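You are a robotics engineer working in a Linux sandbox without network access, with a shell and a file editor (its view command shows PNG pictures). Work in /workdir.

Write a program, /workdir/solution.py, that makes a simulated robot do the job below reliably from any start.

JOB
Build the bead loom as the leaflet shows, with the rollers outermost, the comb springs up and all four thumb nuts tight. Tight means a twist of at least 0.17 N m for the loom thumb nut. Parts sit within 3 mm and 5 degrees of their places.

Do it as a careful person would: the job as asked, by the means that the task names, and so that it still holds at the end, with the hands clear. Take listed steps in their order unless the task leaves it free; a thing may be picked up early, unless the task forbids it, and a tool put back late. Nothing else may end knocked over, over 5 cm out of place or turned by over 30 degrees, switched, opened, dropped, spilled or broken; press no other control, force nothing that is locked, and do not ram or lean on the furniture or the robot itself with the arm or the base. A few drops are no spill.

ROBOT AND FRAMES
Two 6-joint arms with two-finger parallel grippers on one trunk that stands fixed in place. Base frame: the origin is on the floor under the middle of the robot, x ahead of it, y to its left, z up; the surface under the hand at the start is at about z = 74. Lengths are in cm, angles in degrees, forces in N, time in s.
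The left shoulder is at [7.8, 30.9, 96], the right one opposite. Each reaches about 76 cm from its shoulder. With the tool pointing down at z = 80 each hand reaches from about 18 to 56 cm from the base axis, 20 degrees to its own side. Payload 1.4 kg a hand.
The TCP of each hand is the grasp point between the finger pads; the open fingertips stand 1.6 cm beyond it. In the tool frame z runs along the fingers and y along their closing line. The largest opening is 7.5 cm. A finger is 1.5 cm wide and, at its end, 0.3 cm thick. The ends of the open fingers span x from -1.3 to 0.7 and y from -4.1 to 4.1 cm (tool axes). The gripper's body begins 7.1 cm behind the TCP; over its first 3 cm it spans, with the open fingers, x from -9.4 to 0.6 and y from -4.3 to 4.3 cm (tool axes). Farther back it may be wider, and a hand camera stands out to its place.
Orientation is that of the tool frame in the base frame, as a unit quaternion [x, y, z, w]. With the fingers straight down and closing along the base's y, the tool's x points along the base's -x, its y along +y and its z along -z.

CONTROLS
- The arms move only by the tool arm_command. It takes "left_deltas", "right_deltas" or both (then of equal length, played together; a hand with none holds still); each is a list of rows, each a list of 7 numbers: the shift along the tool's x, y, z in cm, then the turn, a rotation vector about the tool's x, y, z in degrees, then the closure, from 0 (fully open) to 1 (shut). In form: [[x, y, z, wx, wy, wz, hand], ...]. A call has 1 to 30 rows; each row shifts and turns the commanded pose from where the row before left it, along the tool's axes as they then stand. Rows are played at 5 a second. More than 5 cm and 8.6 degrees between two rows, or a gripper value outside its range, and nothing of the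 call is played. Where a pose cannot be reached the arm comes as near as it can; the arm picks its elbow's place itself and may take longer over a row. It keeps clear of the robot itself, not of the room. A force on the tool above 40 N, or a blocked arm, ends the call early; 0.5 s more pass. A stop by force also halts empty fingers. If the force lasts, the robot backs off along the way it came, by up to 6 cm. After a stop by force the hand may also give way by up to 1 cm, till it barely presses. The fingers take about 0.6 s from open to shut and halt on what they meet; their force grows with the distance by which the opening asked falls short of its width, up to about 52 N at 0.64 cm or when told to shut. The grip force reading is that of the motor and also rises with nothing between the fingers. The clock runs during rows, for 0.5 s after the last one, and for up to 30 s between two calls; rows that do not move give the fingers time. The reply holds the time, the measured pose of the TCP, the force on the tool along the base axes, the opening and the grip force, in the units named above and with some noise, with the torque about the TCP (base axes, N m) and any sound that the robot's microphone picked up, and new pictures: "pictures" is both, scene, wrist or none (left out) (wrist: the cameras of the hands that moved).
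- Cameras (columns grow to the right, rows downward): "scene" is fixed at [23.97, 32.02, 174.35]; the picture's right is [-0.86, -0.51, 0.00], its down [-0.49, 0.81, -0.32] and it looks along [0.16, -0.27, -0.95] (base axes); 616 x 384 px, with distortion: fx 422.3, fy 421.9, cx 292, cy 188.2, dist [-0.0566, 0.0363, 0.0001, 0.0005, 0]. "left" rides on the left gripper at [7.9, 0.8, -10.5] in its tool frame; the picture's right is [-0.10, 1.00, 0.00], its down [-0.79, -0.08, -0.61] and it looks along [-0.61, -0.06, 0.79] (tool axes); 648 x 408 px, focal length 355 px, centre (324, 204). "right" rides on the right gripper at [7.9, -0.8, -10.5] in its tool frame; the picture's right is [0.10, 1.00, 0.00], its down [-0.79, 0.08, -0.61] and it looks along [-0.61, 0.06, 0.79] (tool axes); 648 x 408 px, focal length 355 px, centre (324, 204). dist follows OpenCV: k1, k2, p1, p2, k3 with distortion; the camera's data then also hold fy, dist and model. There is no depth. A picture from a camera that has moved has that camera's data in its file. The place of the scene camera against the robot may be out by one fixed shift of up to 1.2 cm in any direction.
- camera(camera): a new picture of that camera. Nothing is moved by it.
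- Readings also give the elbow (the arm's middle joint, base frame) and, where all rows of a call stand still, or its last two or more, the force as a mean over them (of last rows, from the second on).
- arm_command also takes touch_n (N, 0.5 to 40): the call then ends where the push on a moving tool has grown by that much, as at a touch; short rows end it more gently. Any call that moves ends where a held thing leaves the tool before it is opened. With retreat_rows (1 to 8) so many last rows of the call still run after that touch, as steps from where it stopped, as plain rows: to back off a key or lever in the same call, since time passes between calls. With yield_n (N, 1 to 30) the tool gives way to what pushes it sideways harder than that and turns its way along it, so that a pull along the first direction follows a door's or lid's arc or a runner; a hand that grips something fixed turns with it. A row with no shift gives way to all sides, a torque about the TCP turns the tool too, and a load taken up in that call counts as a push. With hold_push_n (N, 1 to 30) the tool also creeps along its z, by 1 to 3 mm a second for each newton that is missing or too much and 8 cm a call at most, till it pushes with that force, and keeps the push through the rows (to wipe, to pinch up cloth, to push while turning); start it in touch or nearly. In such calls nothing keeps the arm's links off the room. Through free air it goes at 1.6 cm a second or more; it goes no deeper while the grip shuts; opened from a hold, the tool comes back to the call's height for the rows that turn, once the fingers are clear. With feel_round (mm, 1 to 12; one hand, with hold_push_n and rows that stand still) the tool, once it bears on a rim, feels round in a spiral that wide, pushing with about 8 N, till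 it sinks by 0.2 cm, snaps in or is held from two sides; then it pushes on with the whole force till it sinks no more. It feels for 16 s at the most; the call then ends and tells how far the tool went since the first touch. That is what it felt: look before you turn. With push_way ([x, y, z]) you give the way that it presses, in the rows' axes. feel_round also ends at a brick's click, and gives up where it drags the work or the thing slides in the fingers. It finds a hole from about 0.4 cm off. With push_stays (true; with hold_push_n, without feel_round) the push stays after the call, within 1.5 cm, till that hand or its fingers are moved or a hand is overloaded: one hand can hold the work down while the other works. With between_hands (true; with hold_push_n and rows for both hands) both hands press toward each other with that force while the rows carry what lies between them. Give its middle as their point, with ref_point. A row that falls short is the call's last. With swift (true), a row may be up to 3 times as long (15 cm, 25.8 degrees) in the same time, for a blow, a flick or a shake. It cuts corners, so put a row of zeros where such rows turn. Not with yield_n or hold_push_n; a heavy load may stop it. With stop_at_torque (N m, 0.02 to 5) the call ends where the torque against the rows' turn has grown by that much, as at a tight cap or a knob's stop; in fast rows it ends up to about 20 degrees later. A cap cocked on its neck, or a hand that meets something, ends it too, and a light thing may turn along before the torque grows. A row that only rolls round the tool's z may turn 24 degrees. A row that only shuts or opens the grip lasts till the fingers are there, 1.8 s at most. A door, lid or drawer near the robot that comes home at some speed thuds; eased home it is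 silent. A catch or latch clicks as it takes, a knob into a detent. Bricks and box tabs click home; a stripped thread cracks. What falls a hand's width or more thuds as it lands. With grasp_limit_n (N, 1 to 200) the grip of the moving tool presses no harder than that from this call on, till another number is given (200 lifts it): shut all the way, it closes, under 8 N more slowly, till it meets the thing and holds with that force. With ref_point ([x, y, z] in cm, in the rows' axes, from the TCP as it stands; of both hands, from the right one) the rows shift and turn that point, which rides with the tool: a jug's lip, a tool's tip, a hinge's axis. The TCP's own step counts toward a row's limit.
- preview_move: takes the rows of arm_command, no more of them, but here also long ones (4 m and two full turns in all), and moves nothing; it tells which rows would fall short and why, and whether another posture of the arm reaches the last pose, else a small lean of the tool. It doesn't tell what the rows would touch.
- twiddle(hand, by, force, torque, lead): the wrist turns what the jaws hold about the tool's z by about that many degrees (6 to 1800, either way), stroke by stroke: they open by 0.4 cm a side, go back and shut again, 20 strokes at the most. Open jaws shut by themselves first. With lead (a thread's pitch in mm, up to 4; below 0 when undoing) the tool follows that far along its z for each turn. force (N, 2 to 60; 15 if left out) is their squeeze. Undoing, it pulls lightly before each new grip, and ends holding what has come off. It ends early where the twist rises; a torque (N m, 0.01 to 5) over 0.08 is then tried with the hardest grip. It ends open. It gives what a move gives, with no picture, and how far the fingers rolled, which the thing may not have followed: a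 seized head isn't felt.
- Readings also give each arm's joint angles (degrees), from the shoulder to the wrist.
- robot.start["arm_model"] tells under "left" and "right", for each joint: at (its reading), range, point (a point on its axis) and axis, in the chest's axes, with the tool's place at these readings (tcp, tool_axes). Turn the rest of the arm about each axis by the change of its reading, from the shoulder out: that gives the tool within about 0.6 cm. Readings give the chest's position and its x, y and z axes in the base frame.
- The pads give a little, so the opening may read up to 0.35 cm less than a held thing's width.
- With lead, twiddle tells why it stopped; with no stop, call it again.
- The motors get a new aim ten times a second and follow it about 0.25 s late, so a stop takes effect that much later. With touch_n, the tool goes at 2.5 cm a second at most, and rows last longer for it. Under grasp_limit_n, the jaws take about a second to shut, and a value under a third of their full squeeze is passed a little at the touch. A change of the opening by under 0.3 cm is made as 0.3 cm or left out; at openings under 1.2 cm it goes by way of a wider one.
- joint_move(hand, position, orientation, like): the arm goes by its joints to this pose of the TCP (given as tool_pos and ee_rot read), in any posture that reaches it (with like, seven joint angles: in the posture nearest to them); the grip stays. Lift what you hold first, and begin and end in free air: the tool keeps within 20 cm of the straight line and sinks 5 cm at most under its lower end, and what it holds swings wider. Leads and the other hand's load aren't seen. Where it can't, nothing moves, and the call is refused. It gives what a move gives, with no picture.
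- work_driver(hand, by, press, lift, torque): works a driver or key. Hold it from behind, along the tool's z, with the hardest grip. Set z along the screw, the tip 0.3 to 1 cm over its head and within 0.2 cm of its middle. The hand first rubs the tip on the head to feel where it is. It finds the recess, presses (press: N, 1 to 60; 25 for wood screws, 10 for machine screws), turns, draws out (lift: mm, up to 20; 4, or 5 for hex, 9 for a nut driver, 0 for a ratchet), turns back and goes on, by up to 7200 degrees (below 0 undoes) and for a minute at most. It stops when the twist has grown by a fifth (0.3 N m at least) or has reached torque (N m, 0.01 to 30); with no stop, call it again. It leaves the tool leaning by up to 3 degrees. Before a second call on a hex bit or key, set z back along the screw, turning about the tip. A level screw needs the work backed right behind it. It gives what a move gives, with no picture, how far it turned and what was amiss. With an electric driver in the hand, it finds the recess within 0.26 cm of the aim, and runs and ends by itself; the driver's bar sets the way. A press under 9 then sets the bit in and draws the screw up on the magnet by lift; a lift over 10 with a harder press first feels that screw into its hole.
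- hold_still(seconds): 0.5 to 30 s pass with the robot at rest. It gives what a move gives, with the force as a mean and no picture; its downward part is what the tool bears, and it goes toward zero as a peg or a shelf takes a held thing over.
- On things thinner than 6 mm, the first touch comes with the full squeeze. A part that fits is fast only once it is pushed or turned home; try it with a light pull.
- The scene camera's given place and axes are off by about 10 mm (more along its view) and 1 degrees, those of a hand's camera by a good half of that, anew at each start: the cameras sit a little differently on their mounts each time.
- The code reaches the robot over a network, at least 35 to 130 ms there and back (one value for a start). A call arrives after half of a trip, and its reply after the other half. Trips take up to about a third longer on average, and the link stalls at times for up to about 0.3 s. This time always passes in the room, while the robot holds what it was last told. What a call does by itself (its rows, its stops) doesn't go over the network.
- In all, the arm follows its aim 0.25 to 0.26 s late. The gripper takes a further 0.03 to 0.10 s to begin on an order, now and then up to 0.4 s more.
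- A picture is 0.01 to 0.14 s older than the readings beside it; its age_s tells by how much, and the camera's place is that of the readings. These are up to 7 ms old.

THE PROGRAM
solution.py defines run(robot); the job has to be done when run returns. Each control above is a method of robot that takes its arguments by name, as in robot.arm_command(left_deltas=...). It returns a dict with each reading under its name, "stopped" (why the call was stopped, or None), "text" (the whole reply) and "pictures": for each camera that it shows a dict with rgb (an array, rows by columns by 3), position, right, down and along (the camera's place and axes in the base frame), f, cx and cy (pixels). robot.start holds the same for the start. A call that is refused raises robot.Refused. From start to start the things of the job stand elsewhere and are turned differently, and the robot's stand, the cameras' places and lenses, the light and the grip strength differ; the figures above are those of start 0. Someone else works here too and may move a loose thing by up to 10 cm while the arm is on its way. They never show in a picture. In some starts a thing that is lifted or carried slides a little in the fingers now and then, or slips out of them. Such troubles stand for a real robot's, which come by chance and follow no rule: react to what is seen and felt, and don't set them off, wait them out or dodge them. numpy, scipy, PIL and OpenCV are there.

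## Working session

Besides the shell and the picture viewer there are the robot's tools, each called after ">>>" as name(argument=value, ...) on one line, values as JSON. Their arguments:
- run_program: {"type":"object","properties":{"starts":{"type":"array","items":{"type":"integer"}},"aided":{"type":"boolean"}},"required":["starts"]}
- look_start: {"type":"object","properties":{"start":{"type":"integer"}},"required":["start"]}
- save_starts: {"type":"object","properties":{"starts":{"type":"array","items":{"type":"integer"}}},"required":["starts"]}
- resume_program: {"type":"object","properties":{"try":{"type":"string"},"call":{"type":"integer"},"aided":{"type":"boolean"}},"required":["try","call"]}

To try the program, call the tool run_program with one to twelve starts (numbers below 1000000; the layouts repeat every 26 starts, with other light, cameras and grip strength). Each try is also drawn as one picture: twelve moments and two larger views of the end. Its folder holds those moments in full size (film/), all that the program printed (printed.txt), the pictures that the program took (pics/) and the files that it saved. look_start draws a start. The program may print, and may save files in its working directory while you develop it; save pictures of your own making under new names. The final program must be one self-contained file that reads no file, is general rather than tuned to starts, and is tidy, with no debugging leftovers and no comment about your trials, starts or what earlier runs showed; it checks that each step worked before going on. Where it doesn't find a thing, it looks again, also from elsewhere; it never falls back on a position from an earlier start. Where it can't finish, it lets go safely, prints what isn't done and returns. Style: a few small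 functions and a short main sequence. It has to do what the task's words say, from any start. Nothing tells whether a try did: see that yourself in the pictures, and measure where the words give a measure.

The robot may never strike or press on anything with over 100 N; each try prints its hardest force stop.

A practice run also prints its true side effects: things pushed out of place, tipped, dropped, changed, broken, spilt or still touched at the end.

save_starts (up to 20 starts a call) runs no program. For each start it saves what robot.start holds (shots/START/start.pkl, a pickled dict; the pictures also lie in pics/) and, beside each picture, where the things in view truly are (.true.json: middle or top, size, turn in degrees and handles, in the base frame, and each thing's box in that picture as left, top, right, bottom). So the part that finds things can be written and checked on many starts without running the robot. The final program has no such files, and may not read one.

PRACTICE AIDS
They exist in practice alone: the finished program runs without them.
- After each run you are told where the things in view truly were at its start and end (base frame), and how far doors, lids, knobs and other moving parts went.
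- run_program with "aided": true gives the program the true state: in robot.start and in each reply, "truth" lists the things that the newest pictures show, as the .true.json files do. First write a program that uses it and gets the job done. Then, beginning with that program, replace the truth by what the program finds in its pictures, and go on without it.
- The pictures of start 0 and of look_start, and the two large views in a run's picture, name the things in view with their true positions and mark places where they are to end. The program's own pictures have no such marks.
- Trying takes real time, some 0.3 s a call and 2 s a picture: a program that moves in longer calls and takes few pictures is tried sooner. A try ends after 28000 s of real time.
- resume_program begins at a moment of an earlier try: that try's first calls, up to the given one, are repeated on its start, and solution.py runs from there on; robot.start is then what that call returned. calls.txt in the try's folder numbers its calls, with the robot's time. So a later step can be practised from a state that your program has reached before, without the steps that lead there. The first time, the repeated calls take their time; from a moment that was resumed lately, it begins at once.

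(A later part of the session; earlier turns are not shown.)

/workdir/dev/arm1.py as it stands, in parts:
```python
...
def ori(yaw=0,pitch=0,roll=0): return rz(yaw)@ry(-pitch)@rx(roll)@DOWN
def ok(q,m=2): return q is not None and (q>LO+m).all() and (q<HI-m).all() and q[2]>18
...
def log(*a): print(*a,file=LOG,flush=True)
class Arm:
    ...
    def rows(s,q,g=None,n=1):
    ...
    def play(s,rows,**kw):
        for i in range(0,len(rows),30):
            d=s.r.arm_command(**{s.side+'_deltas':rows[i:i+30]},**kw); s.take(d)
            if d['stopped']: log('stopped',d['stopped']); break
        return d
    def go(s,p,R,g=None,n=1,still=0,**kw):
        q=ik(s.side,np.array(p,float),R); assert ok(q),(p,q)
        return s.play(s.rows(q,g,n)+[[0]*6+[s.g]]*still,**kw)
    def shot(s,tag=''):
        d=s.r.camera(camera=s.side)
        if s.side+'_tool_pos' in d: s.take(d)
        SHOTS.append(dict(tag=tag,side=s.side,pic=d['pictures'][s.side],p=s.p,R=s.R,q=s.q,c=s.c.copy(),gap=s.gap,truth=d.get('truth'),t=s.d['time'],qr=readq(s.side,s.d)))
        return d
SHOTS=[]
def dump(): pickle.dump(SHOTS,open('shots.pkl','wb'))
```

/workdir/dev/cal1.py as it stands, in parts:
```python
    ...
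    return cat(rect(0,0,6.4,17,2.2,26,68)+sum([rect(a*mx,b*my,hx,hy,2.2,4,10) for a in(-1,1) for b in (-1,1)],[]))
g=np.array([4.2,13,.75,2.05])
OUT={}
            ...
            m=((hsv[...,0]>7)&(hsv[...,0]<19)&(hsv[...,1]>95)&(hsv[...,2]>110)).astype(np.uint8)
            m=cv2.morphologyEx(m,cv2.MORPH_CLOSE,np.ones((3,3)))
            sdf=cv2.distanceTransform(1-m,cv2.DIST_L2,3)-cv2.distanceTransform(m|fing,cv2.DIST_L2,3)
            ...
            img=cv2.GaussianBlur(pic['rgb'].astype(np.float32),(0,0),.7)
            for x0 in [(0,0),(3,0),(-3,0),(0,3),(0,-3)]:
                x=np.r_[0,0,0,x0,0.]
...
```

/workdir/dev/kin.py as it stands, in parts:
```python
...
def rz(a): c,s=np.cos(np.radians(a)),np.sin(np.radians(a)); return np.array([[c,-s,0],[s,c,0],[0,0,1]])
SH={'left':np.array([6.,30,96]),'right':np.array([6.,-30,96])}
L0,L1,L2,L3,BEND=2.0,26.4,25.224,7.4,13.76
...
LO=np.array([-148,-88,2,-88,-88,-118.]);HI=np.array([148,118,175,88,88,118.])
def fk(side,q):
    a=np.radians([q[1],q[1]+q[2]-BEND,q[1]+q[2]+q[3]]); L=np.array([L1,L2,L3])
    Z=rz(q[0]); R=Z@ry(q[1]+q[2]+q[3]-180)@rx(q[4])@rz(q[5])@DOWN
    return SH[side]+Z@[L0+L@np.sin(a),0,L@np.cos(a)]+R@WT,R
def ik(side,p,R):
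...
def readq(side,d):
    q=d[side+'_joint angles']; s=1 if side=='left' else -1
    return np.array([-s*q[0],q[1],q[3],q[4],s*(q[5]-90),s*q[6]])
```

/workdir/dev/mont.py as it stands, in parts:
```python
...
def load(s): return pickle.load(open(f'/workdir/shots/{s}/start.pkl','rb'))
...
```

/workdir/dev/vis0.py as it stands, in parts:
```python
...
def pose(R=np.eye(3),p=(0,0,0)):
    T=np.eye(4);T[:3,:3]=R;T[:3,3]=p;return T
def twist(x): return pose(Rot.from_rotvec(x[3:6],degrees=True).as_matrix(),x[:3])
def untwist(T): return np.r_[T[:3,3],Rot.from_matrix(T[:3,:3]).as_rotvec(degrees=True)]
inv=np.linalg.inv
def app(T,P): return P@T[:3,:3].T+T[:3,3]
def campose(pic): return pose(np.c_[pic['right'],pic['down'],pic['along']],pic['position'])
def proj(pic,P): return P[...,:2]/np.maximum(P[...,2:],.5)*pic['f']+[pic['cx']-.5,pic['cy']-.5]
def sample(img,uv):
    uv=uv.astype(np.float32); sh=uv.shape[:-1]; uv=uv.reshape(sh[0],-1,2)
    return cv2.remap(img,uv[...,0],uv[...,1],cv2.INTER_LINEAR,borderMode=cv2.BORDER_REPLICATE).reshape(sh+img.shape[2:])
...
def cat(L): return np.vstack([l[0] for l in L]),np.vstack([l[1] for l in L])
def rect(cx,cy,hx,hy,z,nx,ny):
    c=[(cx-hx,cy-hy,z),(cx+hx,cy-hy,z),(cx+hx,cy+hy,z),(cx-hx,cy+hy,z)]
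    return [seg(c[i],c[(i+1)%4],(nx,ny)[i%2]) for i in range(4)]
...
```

View /workdir/view/a.png

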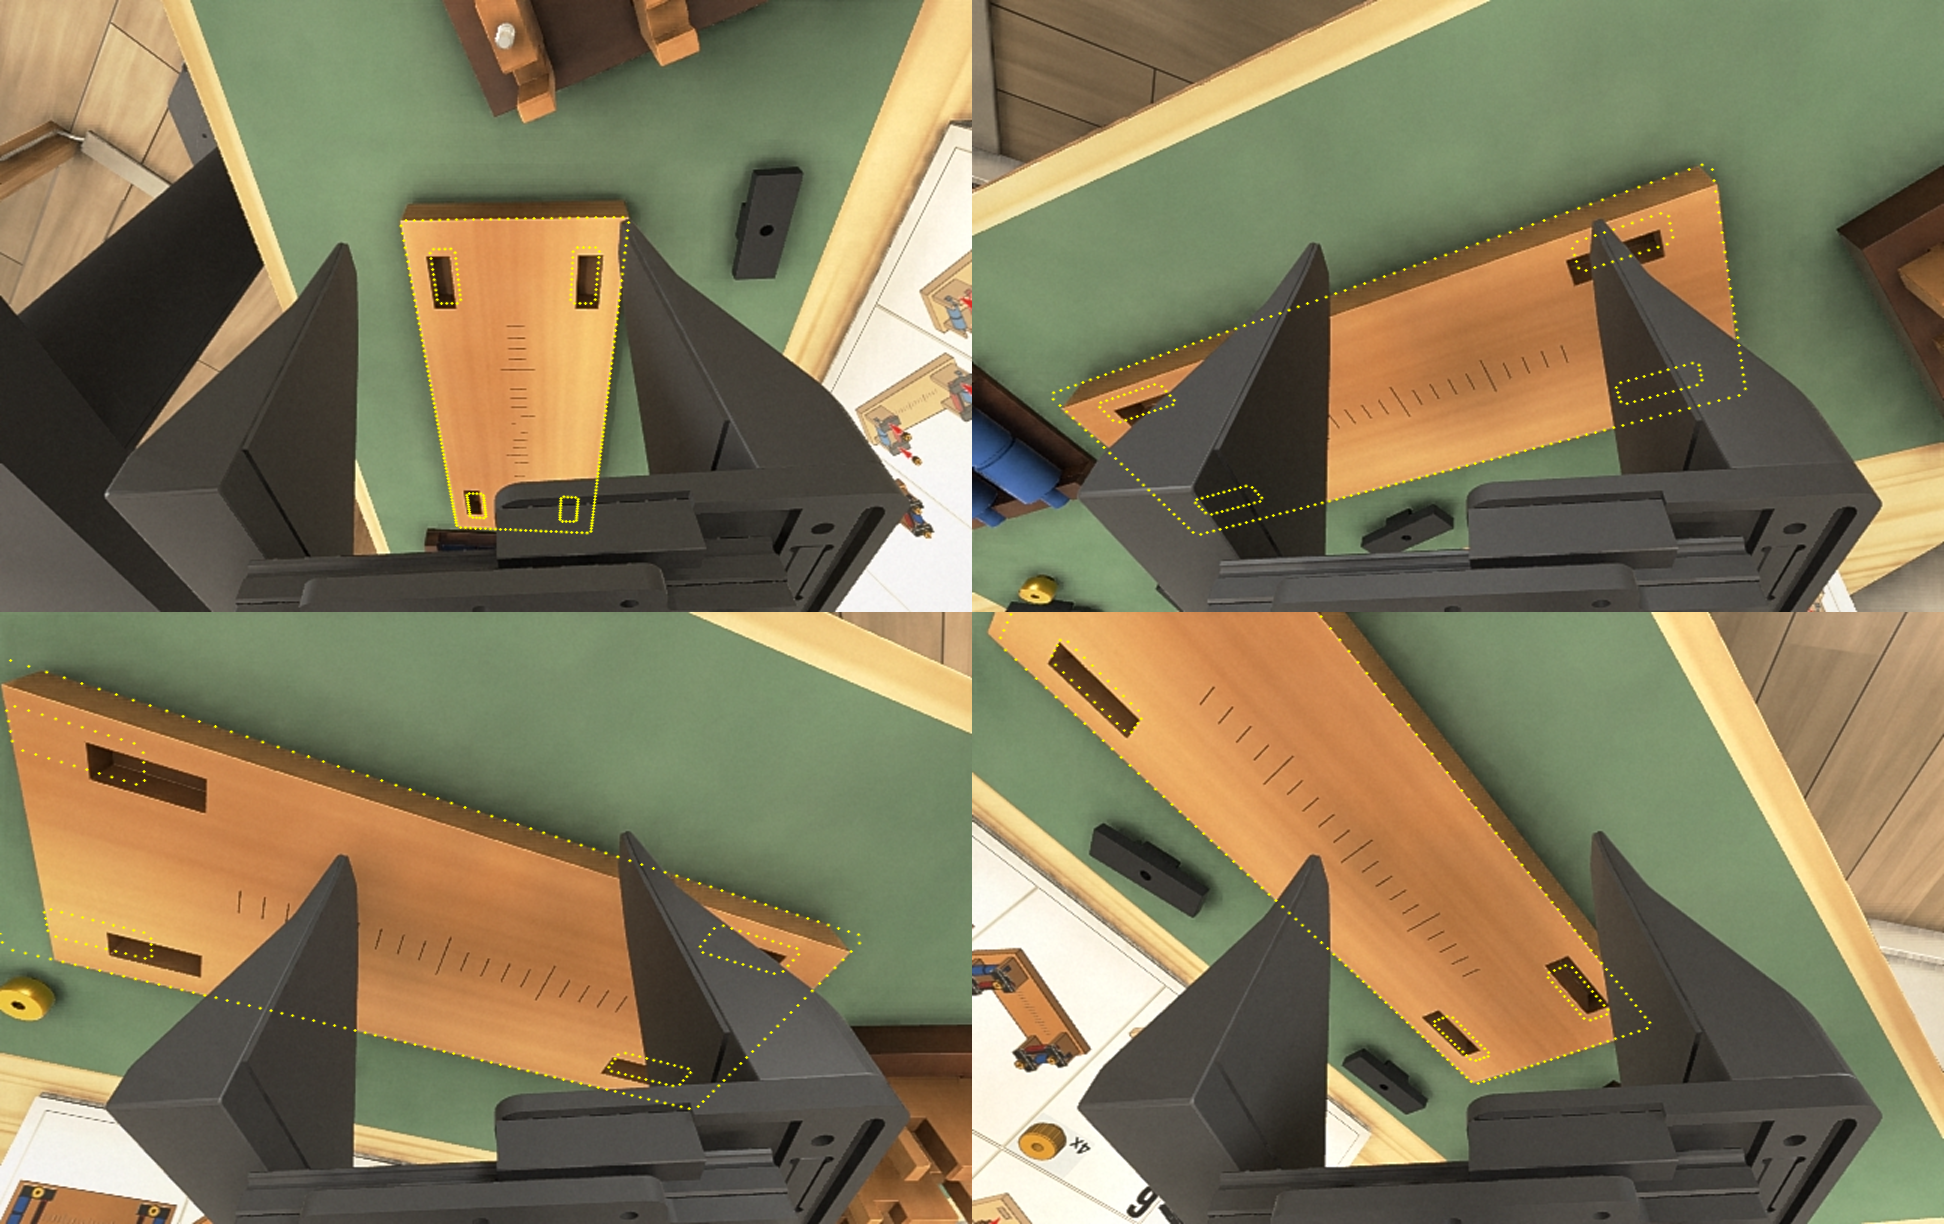

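```bash
cd /workdir; cat > dev/cal2.py <<'E'
import sys; sys.path.insert(0,'/workdir/dev')
from vis0 import *
O=pickle.load(open('/workdir/dev/cal1.pkl','rb'))
s=O[0,'left'][2]
X,Y=np.meshgrid(np.arange(-8,8,.02),np.arange(-18,18,.02),indexing='ij')
im=sample(s['pic']['rgb'].astype(np.float32),proj(s['pic'],app(s['T'],np.stack([X,Y,X*0+2.2],-1))))
m=(im[...,0]<130).astype(np.uint8)
n,l,st,c=cv2.connectedComponentsWithStats(m)
for a in st:
    if a[4]>3000: print(a[1]*.02-8,(a[1]+a[3])*.02-8,a[0]*.02-18,(a[0]+a[2])*.02-18)
E
python3 dev/cal2.py
```

```text
-8.0 6.5 -17.22 18.0
-8.0 8.0 -18.0 18.0
-5.18 -3.76 -14.44 -10.46
-5.199999999999999 -3.8 10.52 14.520000000000003
3.76 5.200000000000001 10.54 14.520000000000003
```

```bash
cd /workdir; sed -i 's/g=np.array(\[4.2,13,.75,2.05\])/g=np.array([4.5,12.5,.73,2.02])/; s/m=cv2.morphologyEx(m,cv2.MORPH_CLOSE,np.ones((3,3)))/m\&=(hsv[...,2]>.75*np.median(hsv[...,2][m>0])).astype(np.uint8); m=cv2.morphologyEx(m,cv2.MORPH_CLOSE,np.ones((3,3)))/; s/(0,3),(0,-3)\]/(0,3),(0,-3),(3,3),(3,-3),(-3,3),(-3,-3)]/' dev/cal1.py; time python3 dev/cal1.py
cat > dev/cal3.py <<'E'
import sys; sys.path.insert(0,'/workdir/dev')
from vis0 import *
O=pickle.load(open('/workdir/dev/cal1.pkl','rb'))
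for (st,side),V in O.items():
    if st==6: continue
    print(st,side)
    for s in V:
        if s['fit'][0]<.85 or (not s['tag'] and side=='right'): continue
        C=s['B']@inv(s['T']); N=campose(s['pic']); Tt=pose(s['R'],s['p']); X=inv(Tt)@N
        E=inv(Tt)@C@inv(X)
        print(s['tag'],s['q'].round(0),'tool-frame err',untwist(E))
E
python3 dev/cal3.py
```

```text
0 left [0.83 0.78 0.98 0.9  0.91 0.94 0.97 0.87 0.9  0.88 0.87 0.91 0.98 0.97 0.98 0.88 0.92 0.93 0.79 0.99 0.99 0.99 0.97 1.   1.   0.99 0.99 0.96] 0.07850203545562393
0 right [0.98 1.   1.   1.   1.   1.   1.   1.   1.   0.99 0.99 1.   0.99 1.   1.   1.   1.   1.   1.   1.   1.   1.   1.   1.   1.   1.   1.   1.  ] 0.0870801361403545
3 left [0.96 0.95 0.97 1.   0.92 0.9  0.98 0.95 0.93 1.   0.95 0.97 0.98 0.99 0.97 0.97 0.98 0.98 0.95 0.91 0.9  0.92 0.9  0.93 0.92 0.92 0.97 0.92] 0.09568150138023519
3 right [1.   1.   1.   0.96 1.   1.   1.   1.   1.   1.   1.   1.   0.99 1.   1.   1.   1.   1.   1.   1.   1.   1.   1.   1.   1.   1.   1.   1.  ] 0.08670942297485854
6 left [1.   1.   1.   0.99 1.   1.   1.   1.   1.   1.   1.   1.   1.   0.98 0.98 0.93 1.   1.   1.   1.   1.   1.   1.   1.   1.   1.   1.   1.  ] 0.0885713705902876
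6 right [0.95 1.   1.   0.99 1.   0.97 1.   0.95 0.94 1.   1.   1.   1.   1.   1.   1.   1.   1.   1.   1.   0.99 1.   1.   1.   1.   1.   0.99 0.99] 0.13538373845401055
[4.494, 12.505, 0.704, 2.011] 0.07338866998496996
0 left
 [ -4.  39.  67.  79.  -0. -80.] tool-frame err [-0.27  0.37 -0.74 -0.51 -1.2   3.72]
 [ -8.  34.  78.  70.   1. -80.] tool-frame err [-0.17  0.31 -0.68  0.21 -1.32  3.46]
 [-14.  21. 119.  24.  -5. -65.] tool-frame err [-0.03  0.36 -0.75  0.22 -0.57  3.54]
 [-22.  45.  73.  74.  21. -44.] tool-frame err [-0.18  0.33 -0.61  0.51 -1.02  3.13]
 [-22.  35.  90.  57.   1. -33.] tool-frame err [-0.08  0.39 -0.68  0.5  -0.42  3.39]
 [-26.  31.  96.  54.   1.  13.] tool-frame err [-0.13  0.32 -0.73  0.37 -0.01  3.41]
 [-29.  17. 104.  61.   7.  17.] tool-frame err [-0.21  0.06 -0.8   0.71 -0.09  3.22]
 [-29.  20. 102.  59.   1.  34.] tool-frame err [ 0.03  0.17 -0.81  0.33 -0.13  3.71]
 [-31.  16. 105.  57.  -3.  44.] tool-frame err [-0.06  0.26 -0.78  0.15 -0.06  3.42]
 [-27.  29.  95.  56.  -1.  56.] tool-frame err [ 0.12  0.17 -0.85  0.44  0.28  3.82]
 [-30.  41.  83.  56.  -1.  58.] tool-frame err [-0.15  0.31 -0.77  0.33  0.32  3.46]
 [-33.  39.  84.  58.  -1.  61.] tool-frame err [-0.13  0.22 -0.67  0.33  0.24  3.49]
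 [-37.  44.  74.  60.   1.  78.] tool-frame err [-0.17  0.28 -0.72  0.09  0.34  3.48]
 [-18.  36.  91.  49. -21.  82.] tool-frame err [-0.07  0.31 -0.84 -0.03  0.25  3.69]
 [-22.  33.  99.  43.  -2.  82.] tool-frame err [-0.08  0.34 -0.78 -0.09  0.44  3.48]
 [-28.  21. 109.  36.  -1.  87.] tool-frame err [ 0.02  0.31 -0.84 -0.13  0.32  3.71]
 [-37.  25.  94.  48.   4. 111.] tool-frame err [ 0.14  0.45 -0.71 -0.42  0.15  3.91]
j0 [-37.  25.  94.  48.   5. 111.] tool-frame err [-0.04  0.37 -0.7  -0.42  0.05  3.65]
j0 [-37.  25.  94.  48.   5. 111.] tool-frame err [ 0.21  0.46 -0.72 -0.41  0.06  3.96]
j4 [-37.  25.  94.  48.   6. 111.] tool-frame err [ 0.14  0.44 -0.7  -0.38 -0.09  3.96]
j4 [-37.  25.  94.  48.   5. 111.] tool-frame err [ 0.19  0.47 -0.73 -0.42  0.09  3.94]
j5 [-37.  25.  94.  48.   5. 113.] tool-frame err [ 0.17  0.48 -0.7  -0.42  0.09  3.81]
j5 [-37.  25.  95.  48.   5. 111.] tool-frame err [ 0.18  0.46 -0.71 -0.46  0.12  3.93]
j3 [-37.  25.  95.  49.   5. 111.] tool-frame err [ 0.2   0.49 -0.72 -0.4   0.1   3.94]
j3 [-37.  25.  95.  46.   5. 111.] tool-frame err [ 0.21  0.48 -0.71 -0.4   0.1   3.94]
0 right
j0 [  43.   40.   75.   57.   -2. -104.] tool-frame err [ 0.88  0.61 -0.06 -2.48  1.03  2.06]
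j0 [  43.   40.   76.   57.   -2. -104.] tool-frame err [ 0.66  0.71 -0.06 -2.46  1.    2.35]
j4 [  43.   40.   75.   57.   -1. -104.] tool-frame err [ 0.67  0.72 -0.06 -2.44  1.01  2.33]
j4 [  43.   40.   76.   57.   -3. -104.] tool-frame err [ 0.64  0.74 -0.04 -2.52  0.71  2.41]
j5 [  43.   40.   75.   57.   -3. -103.] tool-frame err [ 0.59  0.75 -0.05 -2.53  0.75  2.39]
j5 [  43.   40.   76.   57.   -3. -105.] tool-frame err [ 0.62  0.73 -0.06 -2.54  0.78  2.49]
j3 [  43.   40.   75.   57.   -3. -105.] tool-frame err [ 0.6   0.75 -0.03 -2.52  0.77  2.55]
j3 [  43.   40.   76.   55.   -3. -105.] tool-frame err [ 0.6   0.78 -0.08 -2.54  0.83  2.51]
3 left
 [  -9.   21.   95.   63.   -1. -112.] tool-frame err [-0.63  0.37  0.97  0.63 -2.52 -0.77]
 [  -4.   12.  118.   44.   -2. -110.] tool-frame err [-0.88  0.49  1.16  0.9  -2.48 -0.34]
 [ -16.   14.  100.   61.   13. -105.] tool-frame err [-0.71  0.39  1.19  0.73 -2.36 -0.09]
 [   0.   19.  105.   58.    2. -102.] tool-frame err [-0.88  0.57  0.97  0.97 -2.31 -0.36]
 [-11.  19. 108.  54.   1. -94.] tool-frame err [-0.7   0.47  1.04  1.33 -2.04 -0.3 ]
 [-11.   4. 123.  46.   1. -86.] tool-frame err [-0.8   0.42  1.12  1.4  -1.66 -0.19]
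 [  1.  15. 105.  66.   0. -85.] tool-frame err [-0.96  0.7   0.87  0.93 -1.76 -0.31]
 [ -4.  10. 110.  62.   1. -83.] tool-frame err [-0.82  0.46  1.03  1.39 -1.9  -0.47]
 [-24.  23. 110.  62.  20. -43.] tool-frame err [-0.56  0.8   1.06  1.99 -0.34  0.12]
 [-24.  13. 121.  48.   1. -31.] tool-frame err [-0.35  0.89  0.87  1.56  0.86 -0.51]
 [-19.   7. 126.  47.   1. -29.] tool-frame err [-0.6   0.73  0.82  1.53  0.87 -0.19]
 [-30.   7. 126.  47.   1.  60.] tool-frame err [-1.13  1.07  0.75 -1.95  1.84 -0.51]
 [-34.  20. 117.  43.   1.  63.] tool-frame err [-1.24  1.23  0.77 -2.09  1.85 -0.47]
 [-38.  16. 117.  47.   1.  66.] tool-frame err [-1.35  1.13  0.88 -2.1   1.6  -0.44]
 [-18.  14. 123.  39. -21.  82.] tool-frame err [-1.11  0.7   0.62 -2.54  1.28 -1.02]
 [-24.  11. 130.  34.  -2.  84.] tool-frame err [-1.19  0.87  0.85 -2.73  1.39 -0.59]
 [-43.  23. 110.  46.   1.  84.] tool-frame err [-1.41  1.05  0.84 -2.64  1.39 -0.22]
 [-32.  -0. 136.  32.   1.  91.] tool-frame err [-1.21  0.99  1.03 -3.    0.88 -0.03]
 [-26.  11. 127.  34.   1.  93.] tool-frame err [-1.15  0.84  0.87 -2.89  0.78 -0.18]
 [-30.  17. 121.  37.   1.  99.] tool-frame err [-1.4   0.81  0.91 -2.93  0.59 -0.33]
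j0 [-31.  17. 120.  37.   1.  99.] tool-frame err [-1.46  0.79  0.91 -2.93  0.66 -0.4 ]
j0 [-31.  17. 120.  37.   1.  99.] tool-frame err [-1.29  0.83  0.89 -2.98  0.64 -0.13]
j4 [-31.  17. 120.  37.   2.  99.] tool-frame err [-1.3   0.83  0.92 -2.94  0.49 -0.11]
j4 [-30.  17. 120.  37.  -0.  99.] tool-frame err [-1.25  0.83  0.9  -2.98  0.7  -0.19]
j5 [-30.  17. 120.  37.  -0. 100.] tool-frame err [-1.27  0.82  0.9  -3.01  0.63 -0.32]
j5 [-30.  17. 120.  37.   0.  99.] tool-frame err [-1.26  0.83  0.91 -3.01  0.75 -0.18]
j3 [-30.  17. 120.  39.  -0.  99.] tool-frame err [-1.21  0.85  0.85 -3.08  0.74 -0.21]
j3 [-30.  17. 120.  37.   0.  99.] tool-frame err [-1.26  0.81  0.9  -3.02  0.76 -0.17]
3 right
j0 [  52.   43.   75.   61.    0. -111.] tool-frame err [ 0.85 -0.37 -0.93 -1.1  -2.03 -2.48]
j0 [  52.   44.   74.   61.    0. -111.] tool-frame err [ 0.63 -0.26 -0.95 -1.07 -2.01 -2.13]
j4 [  52.   44.   73.   62.    1. -111.] tool-frame err [ 0.66 -0.28 -0.93 -1.04 -1.93 -2.16]
j4 [  52.   44.   74.   61.   -1. -111.] tool-frame err [ 0.55 -0.23 -0.9  -1.07 -2.22 -2.1 ]
j5 [  52.   44.   74.   61.   -1. -111.] tool-frame err [ 0.58 -0.25 -0.92 -1.03 -2.22 -2.15]
j5 [  52.   44.   73.   62.   -1. -113.] tool-frame err [ 0.59 -0.21 -0.91 -1.14 -2.15 -1.99]
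j3 [  52.   44.   73.   63.   -1. -113.] tool-frame err [ 0.57 -0.25 -0.9  -1.09 -2.22 -1.98]
j3 [  52.   44.   73.   61.   -1. -113.] tool-frame err [ 0.6  -0.2  -0.93 -1.17 -2.15 -1.99]
real	0m28.307s
user	0m30.635s
sys	0m1.032s
```

```bash
cd /workdir; cat > dev/cal4.py <<'E'
import sys; sys.path.insert(0,'/workdir/dev')
from vis0 import *
O=pickle.load(open('/workdir/dev/cal1.pkl','rb'))
def basepts(g):
    mx,my,hx,hy=g
    return cat(rect(0,0,6.4,17,2.2,26,68)+sum([rect(a*mx,b*my,hx,hy,2.2,4,10) for a in(-1,1) for b in (-1,1)],[]))
P,D=basepts([4.5,12.5,.705,2.01])
def levers(side,q):
    # horizontal lever of the hand about j2,j3,j4,j5
    a=np.radians([q[1],q[1]+q[2]-BEND,q[1]+q[2]+q[3]]); s=np.sin(a)*[L1,L2,L3]
    p,R=fk(side,q); c=rz(-q[0])@R@np.array([0,0,8.])
    return np.array([s.sum()+c[0],s[1:].sum()+c[0],s[2]+c[0],-c[1]])
for (st,side),V in O.items():
    V=[s for s in V if s['fit'][0]>.85]
    Xs=np.array([untwist(inv(pose(s['R'],s['p']))@campose(s['pic'])) for s in V]); X=twist(Xs.mean(0))
    print(st,side,Xs.mean(0),Xs.std(0))
    for s in V:
        T=campose(s['pic'])@inv(X); s['q2']=ik(side,T[:3,3],Rot.from_matrix(T[:3,:3]).as_matrix()); s['C']=s['B']@inv(s['T'])
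    for name,use in (('off',[1,1,0,0,0]),('off+sag',[1,1,1,0,0]),('off+base',[1,1,0,1,0]),('off+sag+base',[1,1,1,1,0]),('all+bl',[1,1,1,1,1])):
        def model(z,s):
            q=s['q2']+z[:6]; q[1:5]+=use[2]*z[12:16]*levers(side,s['q2'])/40
            q+=use[4]*z[22:28]*np.clip((s['q2']-s['c'])/[.25,1,.6,.6,.6,.6],-1,1)
            return pose(p=SH[side])@twist(use[3]*z[16:22])@pose(p=-SH[side])@pose(*fk(side,q)[::-1])@twist(z[6:12])@X
        def f(z):
            r=[]
            for s in V:
                sc,x,k,tg,n,_=s['fit']; r.append((((proj(s['pic'],app(inv(model(z,s))@s['B'],P[k]))-tg[k])*n[k]).sum(1))[::3])
            return np.r_[np.concatenate(r),z*.3]
        r=least_squares(f,np.zeros(28),loss='soft_l1')
        E=np.array([untwist(inv(model(r.x,s)@inv(X))@s['C']@inv(X)) for s in V])
        print('  ',name,'px %.2f'%np.median(abs(r.fun)),'res',E.std(0),'off',r.x[:6],'he',r.x[6:12],*(['sag',r.x[12:16]] if use[2] else []),*(['base',r.x[16:22]] if use[3] else []),*(['bl',r.x[22:]] if use[4] else []))
E
time python3 dev/cal4.py
```

```text
0 left [  7.94   0.77 -10.48 -28.37 -31.41  91.68] [0.03 0.03 0.02 0.12 0.09 0.06]
   off px 0.66 res [0.13 0.1  0.04 0.28 0.26 0.24] off [ 0.41  0.67 -0.2  -0.25 -1.02 -2.1 ] he [-0.02  0.28 -1.16 -0.19 -0.36  2.07]
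   off+sag px 0.61 res [0.14 0.09 0.07 0.24 0.3  0.22] off [ 0.38 -0.38  0.25  0.49 -0.94 -2.1 ] he [-0.03  0.27 -0.5  -0.2  -0.34  2.06] sag [ 0.28 -1.17  4.41  6.3 ]
   off+base px 0.65 res [0.09 0.08 0.05 0.24 0.16 0.22] off [ 0.23  0.17 -0.01  0.07 -1.04 -2.08] he [ 0.02  0.33 -1.28  0.07 -0.39  2.05] base [ 0.14 -0.22 -0.35  0.32 -0.07  0.23]
   off+sag+base px 0.60 res [0.12 0.08 0.04 0.23 0.19 0.17] off [ 0.28 -1.26  1.15  0.34 -0.98 -2.11] he [ 0.08  0.29 -0.33 -0.08 -0.12  2.06] sag [ 1.35 -1.09  5.75 11.86] base [ 0.27 -0.36  0.11 -0.08 -0.98  0.27]
   all+bl px 0.22 res [0.04 0.03 0.03 0.08 0.09 0.07] off [ 0.19  1.35 -0.15  0.15 -1.08 -1.95] he [-0.07  0.23 -0.67  0.04 -0.23  1.92] sag [ 0.09 -1.04  2.98  2.88] base [-0.24 -0.05  0.07  0.14 -1.06  0.18] bl [0.16 0.06 0.01 0.1  0.09 0.07]
0 right [  7.95  -0.74 -10.49 -30.54 -27.76  81.06] [0.08 0.05 0.02 0.12 0.11 0.06]
   off px 1.16 res [0.17 0.32 0.09 1.26 0.52 0.24] off [ 0.2  -0.17  0.82 -2.03  0.73 -1.41] he [ 0.46  0.67 -0.22 -0.23 -0.61  1.34]
   off+sag px 0.76 res [0.16 0.16 0.1  0.51 0.33 0.17] off [ 0.32 -7.36  8.23 -1.86  0.52 -1.38] he [ 0.28  0.76  1.33  0.38 -0.12  1.32] sag [ 3.95 -9.49 14.94 11.59]
   off+base px 0.59 res [0.09 0.08 0.07 0.23 0.2  0.14] off [-0.14  0.16  0.23 -3.55  0.94 -1.  ] he [ 0.04  0.67  0.24  0.27 -0.07  0.94] base [-1.35 -0.46  0.33 -0.45 -0.23 -0.15]
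   off+sag+base px 0.57 res [0.08 0.07 0.11 0.2  0.25 0.14] off [-0.17  2.04  1.57 -3.13  0.74 -0.98] he [0.04 0.65 0.58 0.33 0.08 0.91] sag [-0.22 -3.56  8.03  3.24] base [-1.53 -0.52  0.5   0.55 -1.09 -0.16]
   all+bl px 0.26 res [0.04 0.03 0.08 0.08 0.19 0.08] off [-0.03  2.53  0.25 -2.7   0.76 -1.14] he [0.12 0.66 0.55 0.18 0.06 1.08] sag [ 0.05 -2.02  5.37  4.38] base [-1.33 -0.68  0.39  1.   -1.66 -0.02] bl [ 0.16  0.02 -0.    0.08  0.14  0.11]
3 left [  7.94   0.77 -10.47 -28.49 -31.36  91.77] [0.02 0.05 0.01 0.07 0.07 0.05]
   off px 0.83 res [0.12 0.15 0.06 0.46 0.24 0.16] off [ 1.2   0.6  -1.11  2.09 -1.36 -0.37] he [-1.02  0.63  1.08 -1.33 -0.45  0.33]
   off+sag px 0.65 res [0.13 0.09 0.05 0.2  0.24 0.17] off [ 1.13  3.3  -1.82  1.95 -1.36 -0.33] he [-0.97  0.66  0.7  -0.98 -0.56  0.29] sag [-2.21  0.46  0.72 -7.83]
   off+base px 0.52 res [0.08 0.1  0.08 0.38 0.19 0.19] off [-0.08 -0.15  0.54  2.03 -1.27  0.22] he [-0.8   0.57  0.44 -0.72 -0.46 -0.28] base [ 1.3   0.38 -0.35 -0.29  0.13 -0.07]
   off+sag+base px 0.45 res [0.08 0.08 0.06 0.29 0.15 0.17] off [ 0.02  0.33  0.67  2.04 -1.34  0.14] he [-0.82  0.56  1.31 -0.73 -0.29 -0.17] sag [ 0.18 -0.81  6.32  6.14] base [ 1.11  0.35  0.46 -0.36 -0.4   0.02]
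   all+bl px 0.32 res [0.07 0.05 0.04 0.15 0.08 0.12] off [ 0.04 -1.34  1.37  2.72 -1.58  0.14] he [-0.79  0.57  0.92 -0.71 -0.34 -0.19] sag [ 0.96 -1.91  5.7   2.31] base [ 1.27  0.29 -0.33  0.03 -0.33  0.03] bl [ 0.12 -0.03 -0.03  0.11  0.13  0.05]
3 right [  7.89  -0.74 -10.49 -30.59 -27.76  81.13] [0.12 0.07 0.02 0.06 0.06 0.05]
   off px 0.75 res [0.12 0.06 0.06 0.16 0.35 0.19] off [ 0.24 -0.26  1.12 -1.17 -0.96  1.04] he [ 0.62 -0.09 -1.35 -0.18 -0.88 -1.03]
   off+sag px 0.60 res [0.11 0.07 0.09 0.26 0.41 0.18] off [ 0.21 -0.73  2.68 -0.14 -0.86  1.02] he [ 0.64 -0.07 -0.99 -0.16 -0.87 -1.02] sag [ 0.35 -3.91 10.77  3.22]
   off+base px 0.64 res [0.09 0.08 0.05 0.22 0.19 0.18] off [-0.18  0.88  0.73 -0.82 -0.7   1.23] he [ 0.68 -0.12 -1.59 -0.1  -0.94 -1.23] base [-0.46  0.31 -0.57  0.53 -1.3  -0.17]
   off+sag+base px 0.54 res [0.09 0.06 0.06 0.15 0.24 0.18] off [-0.3   2.02  1.13 -0.42 -0.79  1.39] he [ 0.65 -0.14 -1.26 -0.18 -0.87 -1.37] sag [-0.39 -2.76 10.4  -0.34] base [-0.81  0.2  -0.01  0.51 -0.98 -0.31]
   all+bl px 0.36 res [0.06 0.04 0.05 0.1  0.11 0.11] off [ 0.1   2.13 -0.13 -0.42 -1.34  0.92] he [ 0.7  -0.13 -0.83 -0.41 -0.97 -0.91] sag [ 0.07 -0.39  8.05  8.38] base [-0.35 -0.07  0.41  1.19 -1.04  0.11] bl [ 0.14  0.03 -0.    0.09  0.12  0.18]
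6 left [  7.91   0.75 -10.47 -28.42 -31.34  91.72] [0.03 0.03 0.02 0.07 0.09 0.05]
   off px 0.67 res [0.08 0.15 0.07 0.51 0.24 0.22] off [-0.72 -0.42  1.19 -2.12  0.83 -0.18] he [ 0.88  0.29 -0.05  0.49  0.25  0.16]
   off+sag px 0.59 res [0.09 0.11 0.06 0.3  0.15 0.19] off [-0.68 -3.08  2.52 -1.74  0.78 -0.23] he [0.84 0.23 0.56 0.09 0.49 0.21] sag [ 1.53 -1.64  3.82  7.04]
   off+base px 0.61 res [0.08 0.07 0.04 0.2  0.17 0.19] off [-0.07  0.74  0.51 -2.21  0.79 -0.46] he [ 0.81  0.31 -0.11  0.21  0.45  0.43] base [-0.63 -0.19 -0.18 -0.28 -0.82 -0.07]
   off+sag+base px 0.51 res [0.08 0.06 0.04 0.16 0.1  0.17] off [ 0.   -2.02  1.8  -1.71  0.69 -0.51] he [0.84 0.29 0.5  0.06 0.56 0.49] sag [ 1.4  -1.25  4.14  5.89] base [-0.46 -0.39 -0.11 -0.09 -0.7  -0.  ]
   all+bl px 0.26 res [0.03 0.04 0.04 0.07 0.07 0.05] off [-0.04 -1.09  1.31 -2.24  0.51 -0.44] he [0.81 0.25 0.21 0.21 0.49 0.42] sag [ 0.98 -0.52  1.78  1.14] base [-0.54 -0.25 -0.05  0.19 -0.76 -0.05] bl [0.17 0.08 0.05 0.08 0.13 0.08]
6 right [  7.97  -0.8  -10.48 -30.54 -27.71  81.07] [0.05 0.11 0.02 0.08 0.08 0.05]
   off px 1.15 res [0.24 0.34 0.11 1.26 0.53 0.23] off [-0.35 -0.59  1.33 -2.54  2.81 -0.89] he [-0.05 -0.05  0.44 -0.62 -0.63  0.89]
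   off+sag px 0.73 res [0.12 0.14 0.06 0.42 0.25 0.16] off [-0.48 -7.81  5.34 -2.41  2.71 -0.78] he [-0.27  0.1   1.77  0.21  0.16  0.77] sag [ 4.17 -3.94  8.09 13.13]
   off+base px 0.63 res [0.08 0.07 0.08 0.17 0.23 0.14] off [-0.27  1.18 -0.15 -3.24  2.89 -0.69] he [-0.4   0.12  0.3   0.16  0.15  0.68] base [-1.13 -0.78 -0.34  0.55 -0.93 -0.25]
   off+sag+base px 0.59 res [0.08 0.08 0.08 0.19 0.19 0.15] off [-0.28 -2.01  2.45 -2.38  2.8  -0.67] he [-0.39  0.11  0.66  0.22  0.13  0.68] sag [ 1.28 -3.96  7.33  1.58] base [-0.94 -0.59 -0.55  0.09 -0.18 -0.28]
   all+bl px 0.34 res [0.04 0.06 0.07 0.11 0.14 0.09] off [-0.38 -0.21  0.56 -2.52  3.23 -0.64] he [-0.33  0.12  0.41  0.2   0.12  0.64] sag [ 0.75 -1.78  2.62 -2.13] base [-1.18 -0.6  -0.58  0.05 -0.92 -0.37] bl [0.13 0.04 0.04 0.07 0.14 0.09]
real	0m54.862s
user	1m35.082s
sys	0m0.265s
```

```bash
cd /workdir; cat > dev/cal5.py <<'E'
import sys; sys.path.insert(0,'/workdir/dev')
from vis0 import *
O=pickle.load(open('/workdir/dev/cal1.pkl','rb'))
def basepts(g):
    mx,my,hx,hy=g
    return cat(rect(0,0,6.4,17,2.2,26,68)+sum([rect(a*mx,b*my,hx,hy,2.2,4,10) for a in(-1,1) for b in (-1,1)],[]))
P,D=basepts([4.5,12.5,.705,2.01])
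def nominal(side):
    s=1 if side=='left' else -1
    al=np.array([-.609,-s*.0595,.791]);r=np.array([-s*.0976,.9952,0]); al/=np.linalg.norm(al); r-=al*(r@al); r/=np.linalg.norm(r)
    return pose(np.c_[r,np.cross(al,r),al],[7.94,s*.77,-10.48])
sets=[]
for (st,side),V in O.items():
    V=[s for s in V if s['fit'][0]>.85]; X=nominal(side)
    for s in V:
        Rc=Rot.from_matrix(campose(s['pic'])[:3,:3]@X[:3,:3].T).as_matrix()
        s['q2']=ik(side,s['p'],Rc)
        sc,x,k,tg,n,_=s['fit']
        f=lambda x:((proj(s['pic'],app(twist(x)@s['T'],P[k]))-tg[k])*n[k]).sum(1)
        r=least_squares(f,np.zeros(6),loss='cauchy',f_scale=.3); s['T2']=twist(r.x)@s['T']
        H=r.jac.T@r.jac/.35**2; Cv=inv(H)+np.diag([.015]*3+[.04]*3)**2; s['W']=np.linalg.cholesky(inv(Cv)).T
    print(st,side,'q2-q',np.std([s['q2']-s['q'] for s in V],0),'q2-qr',np.std([s['q2']-s['qr'] for s in V],0))
    sets.append((st,side,V,X))
def run(tilt,persag,name):
    def model(g,z,side,s,X):
        q=s['q2'].copy(); a=np.sin(np.radians([q[1],q[1]+q[2]-BEND,q[1]+q[2]+q[3]])); M=rz(-q[0])@fk(side,q)[1]
        h=M@[g[0],0,1]; k=1+persag*z[17]
        q[1]+=k*g[1]*(a[0]+.7*a[1]+.2*(a[2]+h[0])); q[2]+=k*g[2]*(a[1]+.3*(a[2]+h[0])); q[3]+=k*g[3]*(a[2]+h[0]); q[4]+=-k*g[4]*h[1]; q[5]+=g[11]*M[2,1]
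        q+=g[5:11]*np.clip((s['q2']-s['c'])/[.15,1,.5,.4,.4,.4],-1,1)
        q+=z[:6]
        return pose(p=SH[side])@twist(np.r_[z[12:15],tilt*z[15:17],0])@pose(p=-SH[side])@pose(*fk(side,q)[::-1])@twist(z[6:12])@X
    def res(g,z,st):
        _,side,V,X=st
        return np.r_[np.concatenate([s['W']@untwist(inv(model(g,z,side,s,X))@s['B']@inv(s['T2'])) for s in V]),z/np.r_[1,1,1,2,2,2,.6,.6,.6,.6,.6,.6,1,1,1,.5,.5,.3]]
    g=np.r_[0,.3,.3,.3,.3,np.zeros(7)]; Z=np.zeros((6,18))
    for it in range(5):
        J=[];r=[]
        for i,st in enumerate(sets):
            r0=res(g,Z[i],st); Ji=np.zeros((len(r0),12+6*18))
            for j in range(12): Ji[:,j]=(res(g+np.eye(12)[j]*1e-3,Z[i],st)-r0)/1e-3
            for j in range(18): Ji[:,12+18*i+j]=(res(g,Z[i]+np.eye(18)[j]*1e-3,st)-r0)/1e-3
            J.append(Ji);r.append(r0)
        J=np.vstack(J);r=np.concatenate(r); w=(1+(r/2)**2)**-.25
        d=-np.linalg.lstsq(np.vstack([J*w[:,None],np.eye(120)*.1]),np.r_[r*w,np.zeros(120)],rcond=None)[0]; g+=d[:12];Z+=d[12:].reshape(6,18)
    print(name,'rms',r.std().round(2),'g',g)
    for z,(st,side,V,X) in zip(Z,sets):
        E=np.array([untwist(inv(model(g,z,side,s,X)@inv(X))@s['B']@inv(s['T2'])@inv(X)) for s in V])
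        print('  ',E.std(0),z)
run(0,0,'plain');run(1,1,'tilt+persag')
E
time python3 dev/cal5.py
```

```text
0 left q2-q [0.02 0.04 0.07 0.08 0.04 0.06] q2-qr [0.04 0.05 0.07 0.09 0.05 0.05]
0 right q2-q [0.02 0.08 0.15 0.12 0.05 0.05] q2-qr [0.03 0.06 0.1  0.08 0.04 0.04]
3 left q2-q [0.03 0.04 0.05 0.06 0.05 0.05] q2-qr [0.03 0.04 0.04 0.04 0.04 0.05]
3 right q2-q [0.03 0.04 0.07 0.07 0.07 0.05] q2-qr [0.04 0.04 0.06 0.05 0.04 0.04]
6 left q2-q [0.03 0.05 0.07 0.08 0.06 0.05] q2-qr [0.03 0.04 0.05 0.05 0.03 0.04]
6 right q2-q [0.02 0.07 0.12 0.1  0.04 0.05] q2-qr [0.03 0.04 0.07 0.05 0.03 0.03]
plain rms 1.73 g [-0.27  0.4   0.33  0.28 -0.15  0.14  0.06  0.03  0.08  0.12  0.09  0.45]
   [0.04 0.04 0.04 0.11 0.07 0.1 ] [ 0.78 -0.36 -1.08  0.6  -0.71 -4.07 -0.08  0.17 -0.92 -0.12 -0.37  0.25 -0.25 -0.48 -0.42  0.    0.    0.  ]
   [0.05 0.04 0.06 0.08 0.05 0.08] [-0.2  -0.29 -0.66 -2.88  0.48 -1.9   0.12  0.53  0.27  0.13 -0.19  0.12 -1.34 -0.3   0.17  0.    0.   -0.  ]
   [0.07 0.03 0.03 0.11 0.06 0.11] [ 0.58 -0.65 -0.22  2.32 -1.5  -0.18 -0.87  0.66  0.8  -0.79 -0.43 -0.03  0.9   0.11 -0.26 -0.   -0.   -0.  ]
   [0.05 0.05 0.03 0.09 0.09 0.11] [ 0.15 -0.23 -0.29 -0.46 -1.23  1.9   0.66 -0.11 -1.23 -0.37 -1.01 -0.15 -0.28  0.23  0.01  0.    0.   -0.  ]
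   [0.03 0.04 0.04 0.07 0.06 0.07] [ 0.1  -0.7   0.28 -2.35  0.9  -1.02  0.73  0.27  0.27  0.08  0.41  0.07 -0.79 -0.35  0.17  0.    0.    0.  ]
   [0.05 0.06 0.05 0.12 0.08 0.1 ] [-0.89 -0.19 -0.79 -3.06  2.75 -1.05 -0.36  0.06  0.61  0.15  0.02  0.09 -1.46 -0.6   0.06 -0.    0.    0.  ]
tilt+persag rms 1.51 g [-0.22  0.41 -0.12  0.44  0.24  0.14  0.06  0.03  0.08  0.12  0.08  0.18]
   [0.04 0.03 0.03 0.09 0.04 0.07] [ 0.44  0.61 -0.61  0.44 -1.04 -3.69 -0.1   0.11 -0.84 -0.02 -0.3   0.24 -0.17 -0.21 -0.26  0.07 -0.96 -0.05]
   [0.06 0.04 0.02 0.06 0.06 0.08] [-0.07  0.68 -0.27 -2.97  0.76 -2.05  0.11  0.56  0.31  0.08 -0.16  0.13 -1.29 -0.45  0.26  0.18 -0.77 -0.24]
   [0.07 0.02 0.02 0.1  0.06 0.11] [ 0.55 -0.5   0.26  2.38 -1.58 -0.16 -0.87  0.64  0.85 -0.75 -0.44 -0.03  0.95  0.12 -0.28 -0.03 -0.4   0.18]
   [0.05 0.05 0.03 0.08 0.07 0.11] [ 0.22 -0.26  0.27 -0.4  -1.22  1.83  0.64 -0.1  -1.17 -0.39 -1.06 -0.14 -0.21  0.23 -0.    0.11 -0.14  0.08]
   [0.02 0.03 0.02 0.06 0.05 0.05] [-0.07 -0.15  0.78 -2.38  0.45 -0.83  0.73  0.23  0.28  0.17  0.44  0.06 -0.69 -0.22  0.17  0.17 -0.8  -0.01]
   [0.05 0.05 0.06 0.09 0.08 0.1 ] [-0.74  0.54 -0.63 -2.73  3.2  -1.21 -0.37  0.09  0.67  0.09  0.03  0.1  -1.39 -0.75 -0.08  0.03 -0.93 -0.06]
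real	0m13.334s
user	0m13.841s
sys	0m0.355s
```

```bash
cd /workdir
cat dev/kin.py dev/arm1.py > solution.py; cat >> solution.py <<'E'
def run(robot):
    arms={s:Arm(robot,s) for s in SH}; L=arms['left'];R=arms['right']
    for side,sg in (('left',1),('right',-1)):
        arms[side].go([28,sg*42,98],ori(sg*20))
    for side,sg in (('left',1),('right',-1)):
        A=arms[side]
        A.go([40,sg*15+7,97],ori(0)); A.go([42,sg*3+7,83],ori(-sg*70,10))
        for g in (0,.33,.66,.85,1):
            A.play(A.rows(A.c,g)+[[0]*6+[g]]*5); A.shot('finger')
        A.go([40,sg*15+7,97],ori(0),g=0); A.go([28,sg*42,98],ori(sg*20))
    # gripper from the side
    def look(A,tgt,yaw,pitch,dist,tag,u=-.25):
        Rm=ori(yaw,pitch); dr=np.array([-.609,0,.791])+u*np.array([-.79,0,-.61])
        p=np.array(tgt)-Rm@(np.array([7.9,0,-10.5])+dist*dr/np.linalg.norm(dr)); q=ik(A.side,p,Rm)
        if not ok(q): log('no',tag,p,q); return
        A.play(A.rows(q)+[[0]*6+[A.g]]*2); A.shot(tag); SHOTS[-1]['other']=(arms['right'].q,arms['right'].c,arms['right'].gap)
    for yaw,g in ((0,0),(90,0),(-60,0),(0,.66)):
        R.go([38,-8,90],ori(yaw+20,0),g=g,still=4)
        look(L,[38,-8,97],-60,45,30,'grip',u=-.05)
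        look(L,[38,-8,91],-60,35,24,'grip',u=0)
        L.go([32,25,98],ori(-40,20))
    R.go([28,-42,98],ori(-20),g=0)
    L.go([36,30,98],ori(0))
    for yaw,pitch,dist in ((21,25,16),(-15,20,17),(55,20,17),(21,-15,20),(-69,0,20)):
        L.go([40,32,96],ori(yaw,5)); look(L,[47.6,34.6,79],yaw,pitch,dist+3,'cheek',u=-.1)
    L.go([40,30,96],ori(0))
    for yaw,pitch in ((-10,35),(-50,30)): look(L,[61.5,22.6,74.7],yaw,pitch,20,'cap',u=-.1)
    L.go([40,30,96],ori(0))
    for yaw,pitch,t in ((0,0,(42.3,-24,76)),(90,0,(42.3,-22,76)),(-90,0,(42.3,-28,76)),(-70,30,(42.3,-31.5,76)),(0,30,(42.3,-27,76))):
        R.go([38,-26,94],ori(yaw)); look(R,t,yaw,pitch,20,'tray',u=-.1)
    for yaw,pitch in ((0,0),(-30,25)): look(R,(34.3,-37.8,74.7),yaw,pitch,19,'nut',u=-.1)
    R.go([28,-42,98],ori(-20),g=0)
    # pulses
    A=L; A.go([48,20,86],ori(0,10),still=2); q0=A.c.copy(); D=np.array([.5,1.8,1.0,1,1,1]); out=[]
    rng=np.random.default_rng(0)
    for it in range(90):
        qa=(A.q+readq('left',A.d))/2; amp=D*rng.uniform(.7,2.2,6)*np.where(rng.normal(0,.7,6)+q0-qa>0,1,-1)
        A.play(A.rows(qa)+A.rows(qa+amp)+A.rows(qa)); out.append((amp,(A.q+readq('left',A.d))/2-qa))
    pickle.dump(out,open('pulse.pkl','wb'))
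    dump()
E
```

```text
(no output)
```

>>> run_program(starts=[0])

```text
start 0: the program crashed; ended at 23 s after 18 calls; force stops 0; side effects: none; picture: runs/007_start0/film.png
truly, at the start (base frame, cm): loom base middle [47.3, 7.1, 75.1], turned -90.0 degrees; loom cheek middle [47.6, 34.6, 78.5], turned -69.0 degrees; saddle cap middle [61.5, 22.6, 74.7], turned -87.0 degrees; loom cheek middle [52.8, 36.6, 78.5], turned 111.0 degrees; saddle cap middle [60.7, 1.1, 74.7], turned -74.0 degrees; loom cheek middle [57.9, 38.5, 78.5], turned -69.0 degrees; saddle cap middle [63.3, -19.7, 74.7], turned 169.0 degrees; loom cheek middle [63.1, 40.5, 78.5], turned -69.0 degrees; saddle cap middle [61.1, -32.2, 74.7], turned 48.0 degrees; warp roller middle [42.3, -16.7, 75.9], turned -90.0 degrees; comb bar middle [42.3, -26.9, 75.9], turned -90.0 degrees; warp roller middle [42.3, -22.1, 75.9], turned -90.0 degrees; comb bar middle [42.3, -31.5, 75.9], turned -90.0 degrees; loom thumb nut middle [34.3, -37.8, 74.7], turned -52.0 degrees; loom thumb nut middle [58.8, -12.8, 74.7], turned -26.0 degrees; loom thumb nut middle [53.1, -36.3, 74.7], turned -46.0 degrees
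truly, at the end (base frame, cm): loom base middle [47.3, 7.1, 75.1], turned -90.0 degrees; loom cheek middle [47.6, 34.6, 78.5], turned -69.0 degrees; saddle cap middle [61.5, 22.6, 74.7], turned -87.0 degrees; loom cheek middle [52.8, 36.6, 78.5], turned 111.0 degrees; saddle cap middle [60.7, 1.1, 74.7], turned -74.0 degrees; loom cheek middle [57.9, 38.5, 78.5], turned -69.0 degrees; saddle cap middle [63.3, -19.7, 74.7], turned 169.0 degrees; loom cheek middle [63.1, 40.5, 78.5], turned -69.0 degrees; saddle cap middle [61.1, -32.2, 74.7], turned 48.0 degrees; warp roller middle [42.3, -16.7, 75.9], turned -90.0 degrees; comb bar middle [42.3, -26.9, 75.9], turned -90.0 degrees; warp roller middle [42.3, -22.1, 75.9], turned -90.0 degrees; comb bar middle [42.3, -31.5, 75.9], turned -90.0 degrees; loom thumb nut middle [34.3, -37.8, 74.7], turned -52.0 degrees; loom thumb nut middle [58.8, -12.8, 74.7], turned -26.0 degrees; loom thumb nut middle [53.1, -36.3, 74.7], turned -46.0 degrees
Traceback (most recent call last):
  File "solution.py", line 71, in run
    A.go([40,sg*15+7,97],ori(0)); A.go([42,sg*3+7,83],ori(-sg*70,10))
    ~~~~^^^^^^^^^^^^^^^^^^^^^^^^
  File "solution.py", line 56, in go
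    q=ik(s.side,np.array(p,float),R); assert ok(q),(p,q)
                                             ~~^^^
AssertionError: ([40, -8, 97], array([ 29.81,  41.83,  49.66,  88.51,  -0.  , -29.81]))
```

```bash
cd /workdir; cat runs/007_start0/log.txt; python3 - <<'E'
import pickle,numpy as np,cv2
o=np.array(pickle.load(open('runs/007_start0/pulse.pkl','rb')))
ims=[]
for j in range(6):
    im=np.full((300,400,3),255,np.uint8); a,d=o[:,0,j],o[:,1,j]; s=abs(a).max()
    cv2.line(im,(0,150),(400,150),(200,200,200));cv2.line(im,(200,0),(200,300),(200,200,200))
    for k in (-1,-.5,.5,1): cv2.line(im,(0,int(150-k*100)),(400,int(150-k*100)),(230,230,200))
    for x,y in zip(a,d): cv2.circle(im,(int(200+x/s*195),int(150-y*100)),2,(0,0,0),-1)
    cv2.putText(im,f'j{j+1} max {s:.1f}; lines .5deg',(5,15),0,.5,(0,0,255)); ims.append(im)
cv2.imwrite('view/a.png',np.vstack([np.hstack(ims[:3]),np.hstack(ims[3:])]))
S=pickle.load(open('runs/007_start0/shots.pkl','rb'))
print([(i,s['tag']) for i,s in enumerate(S)])
ims=[s['pic']['rgb'][::-1,::-1,::-1] for s in S if s['tag']=='grip']+[s['pic']['rgb'][::-1,::-1,::-1] for s in S if s['tag']=='finger'][:5:2]
while len(ims)%3: ims.append(ims[0]*0)
cv2.imwrite('view/b.png',np.vstack([np.hstack(ims[i:i+3]) for i in range(0,len(ims),3)]))
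E
```

```text
Traceback (most recent call last):
  File "<stdin>", line 2, in <module>
FileNotFoundError: [Errno 2] No such file or directory: 'runs/007_start0/pulse.pkl'
```

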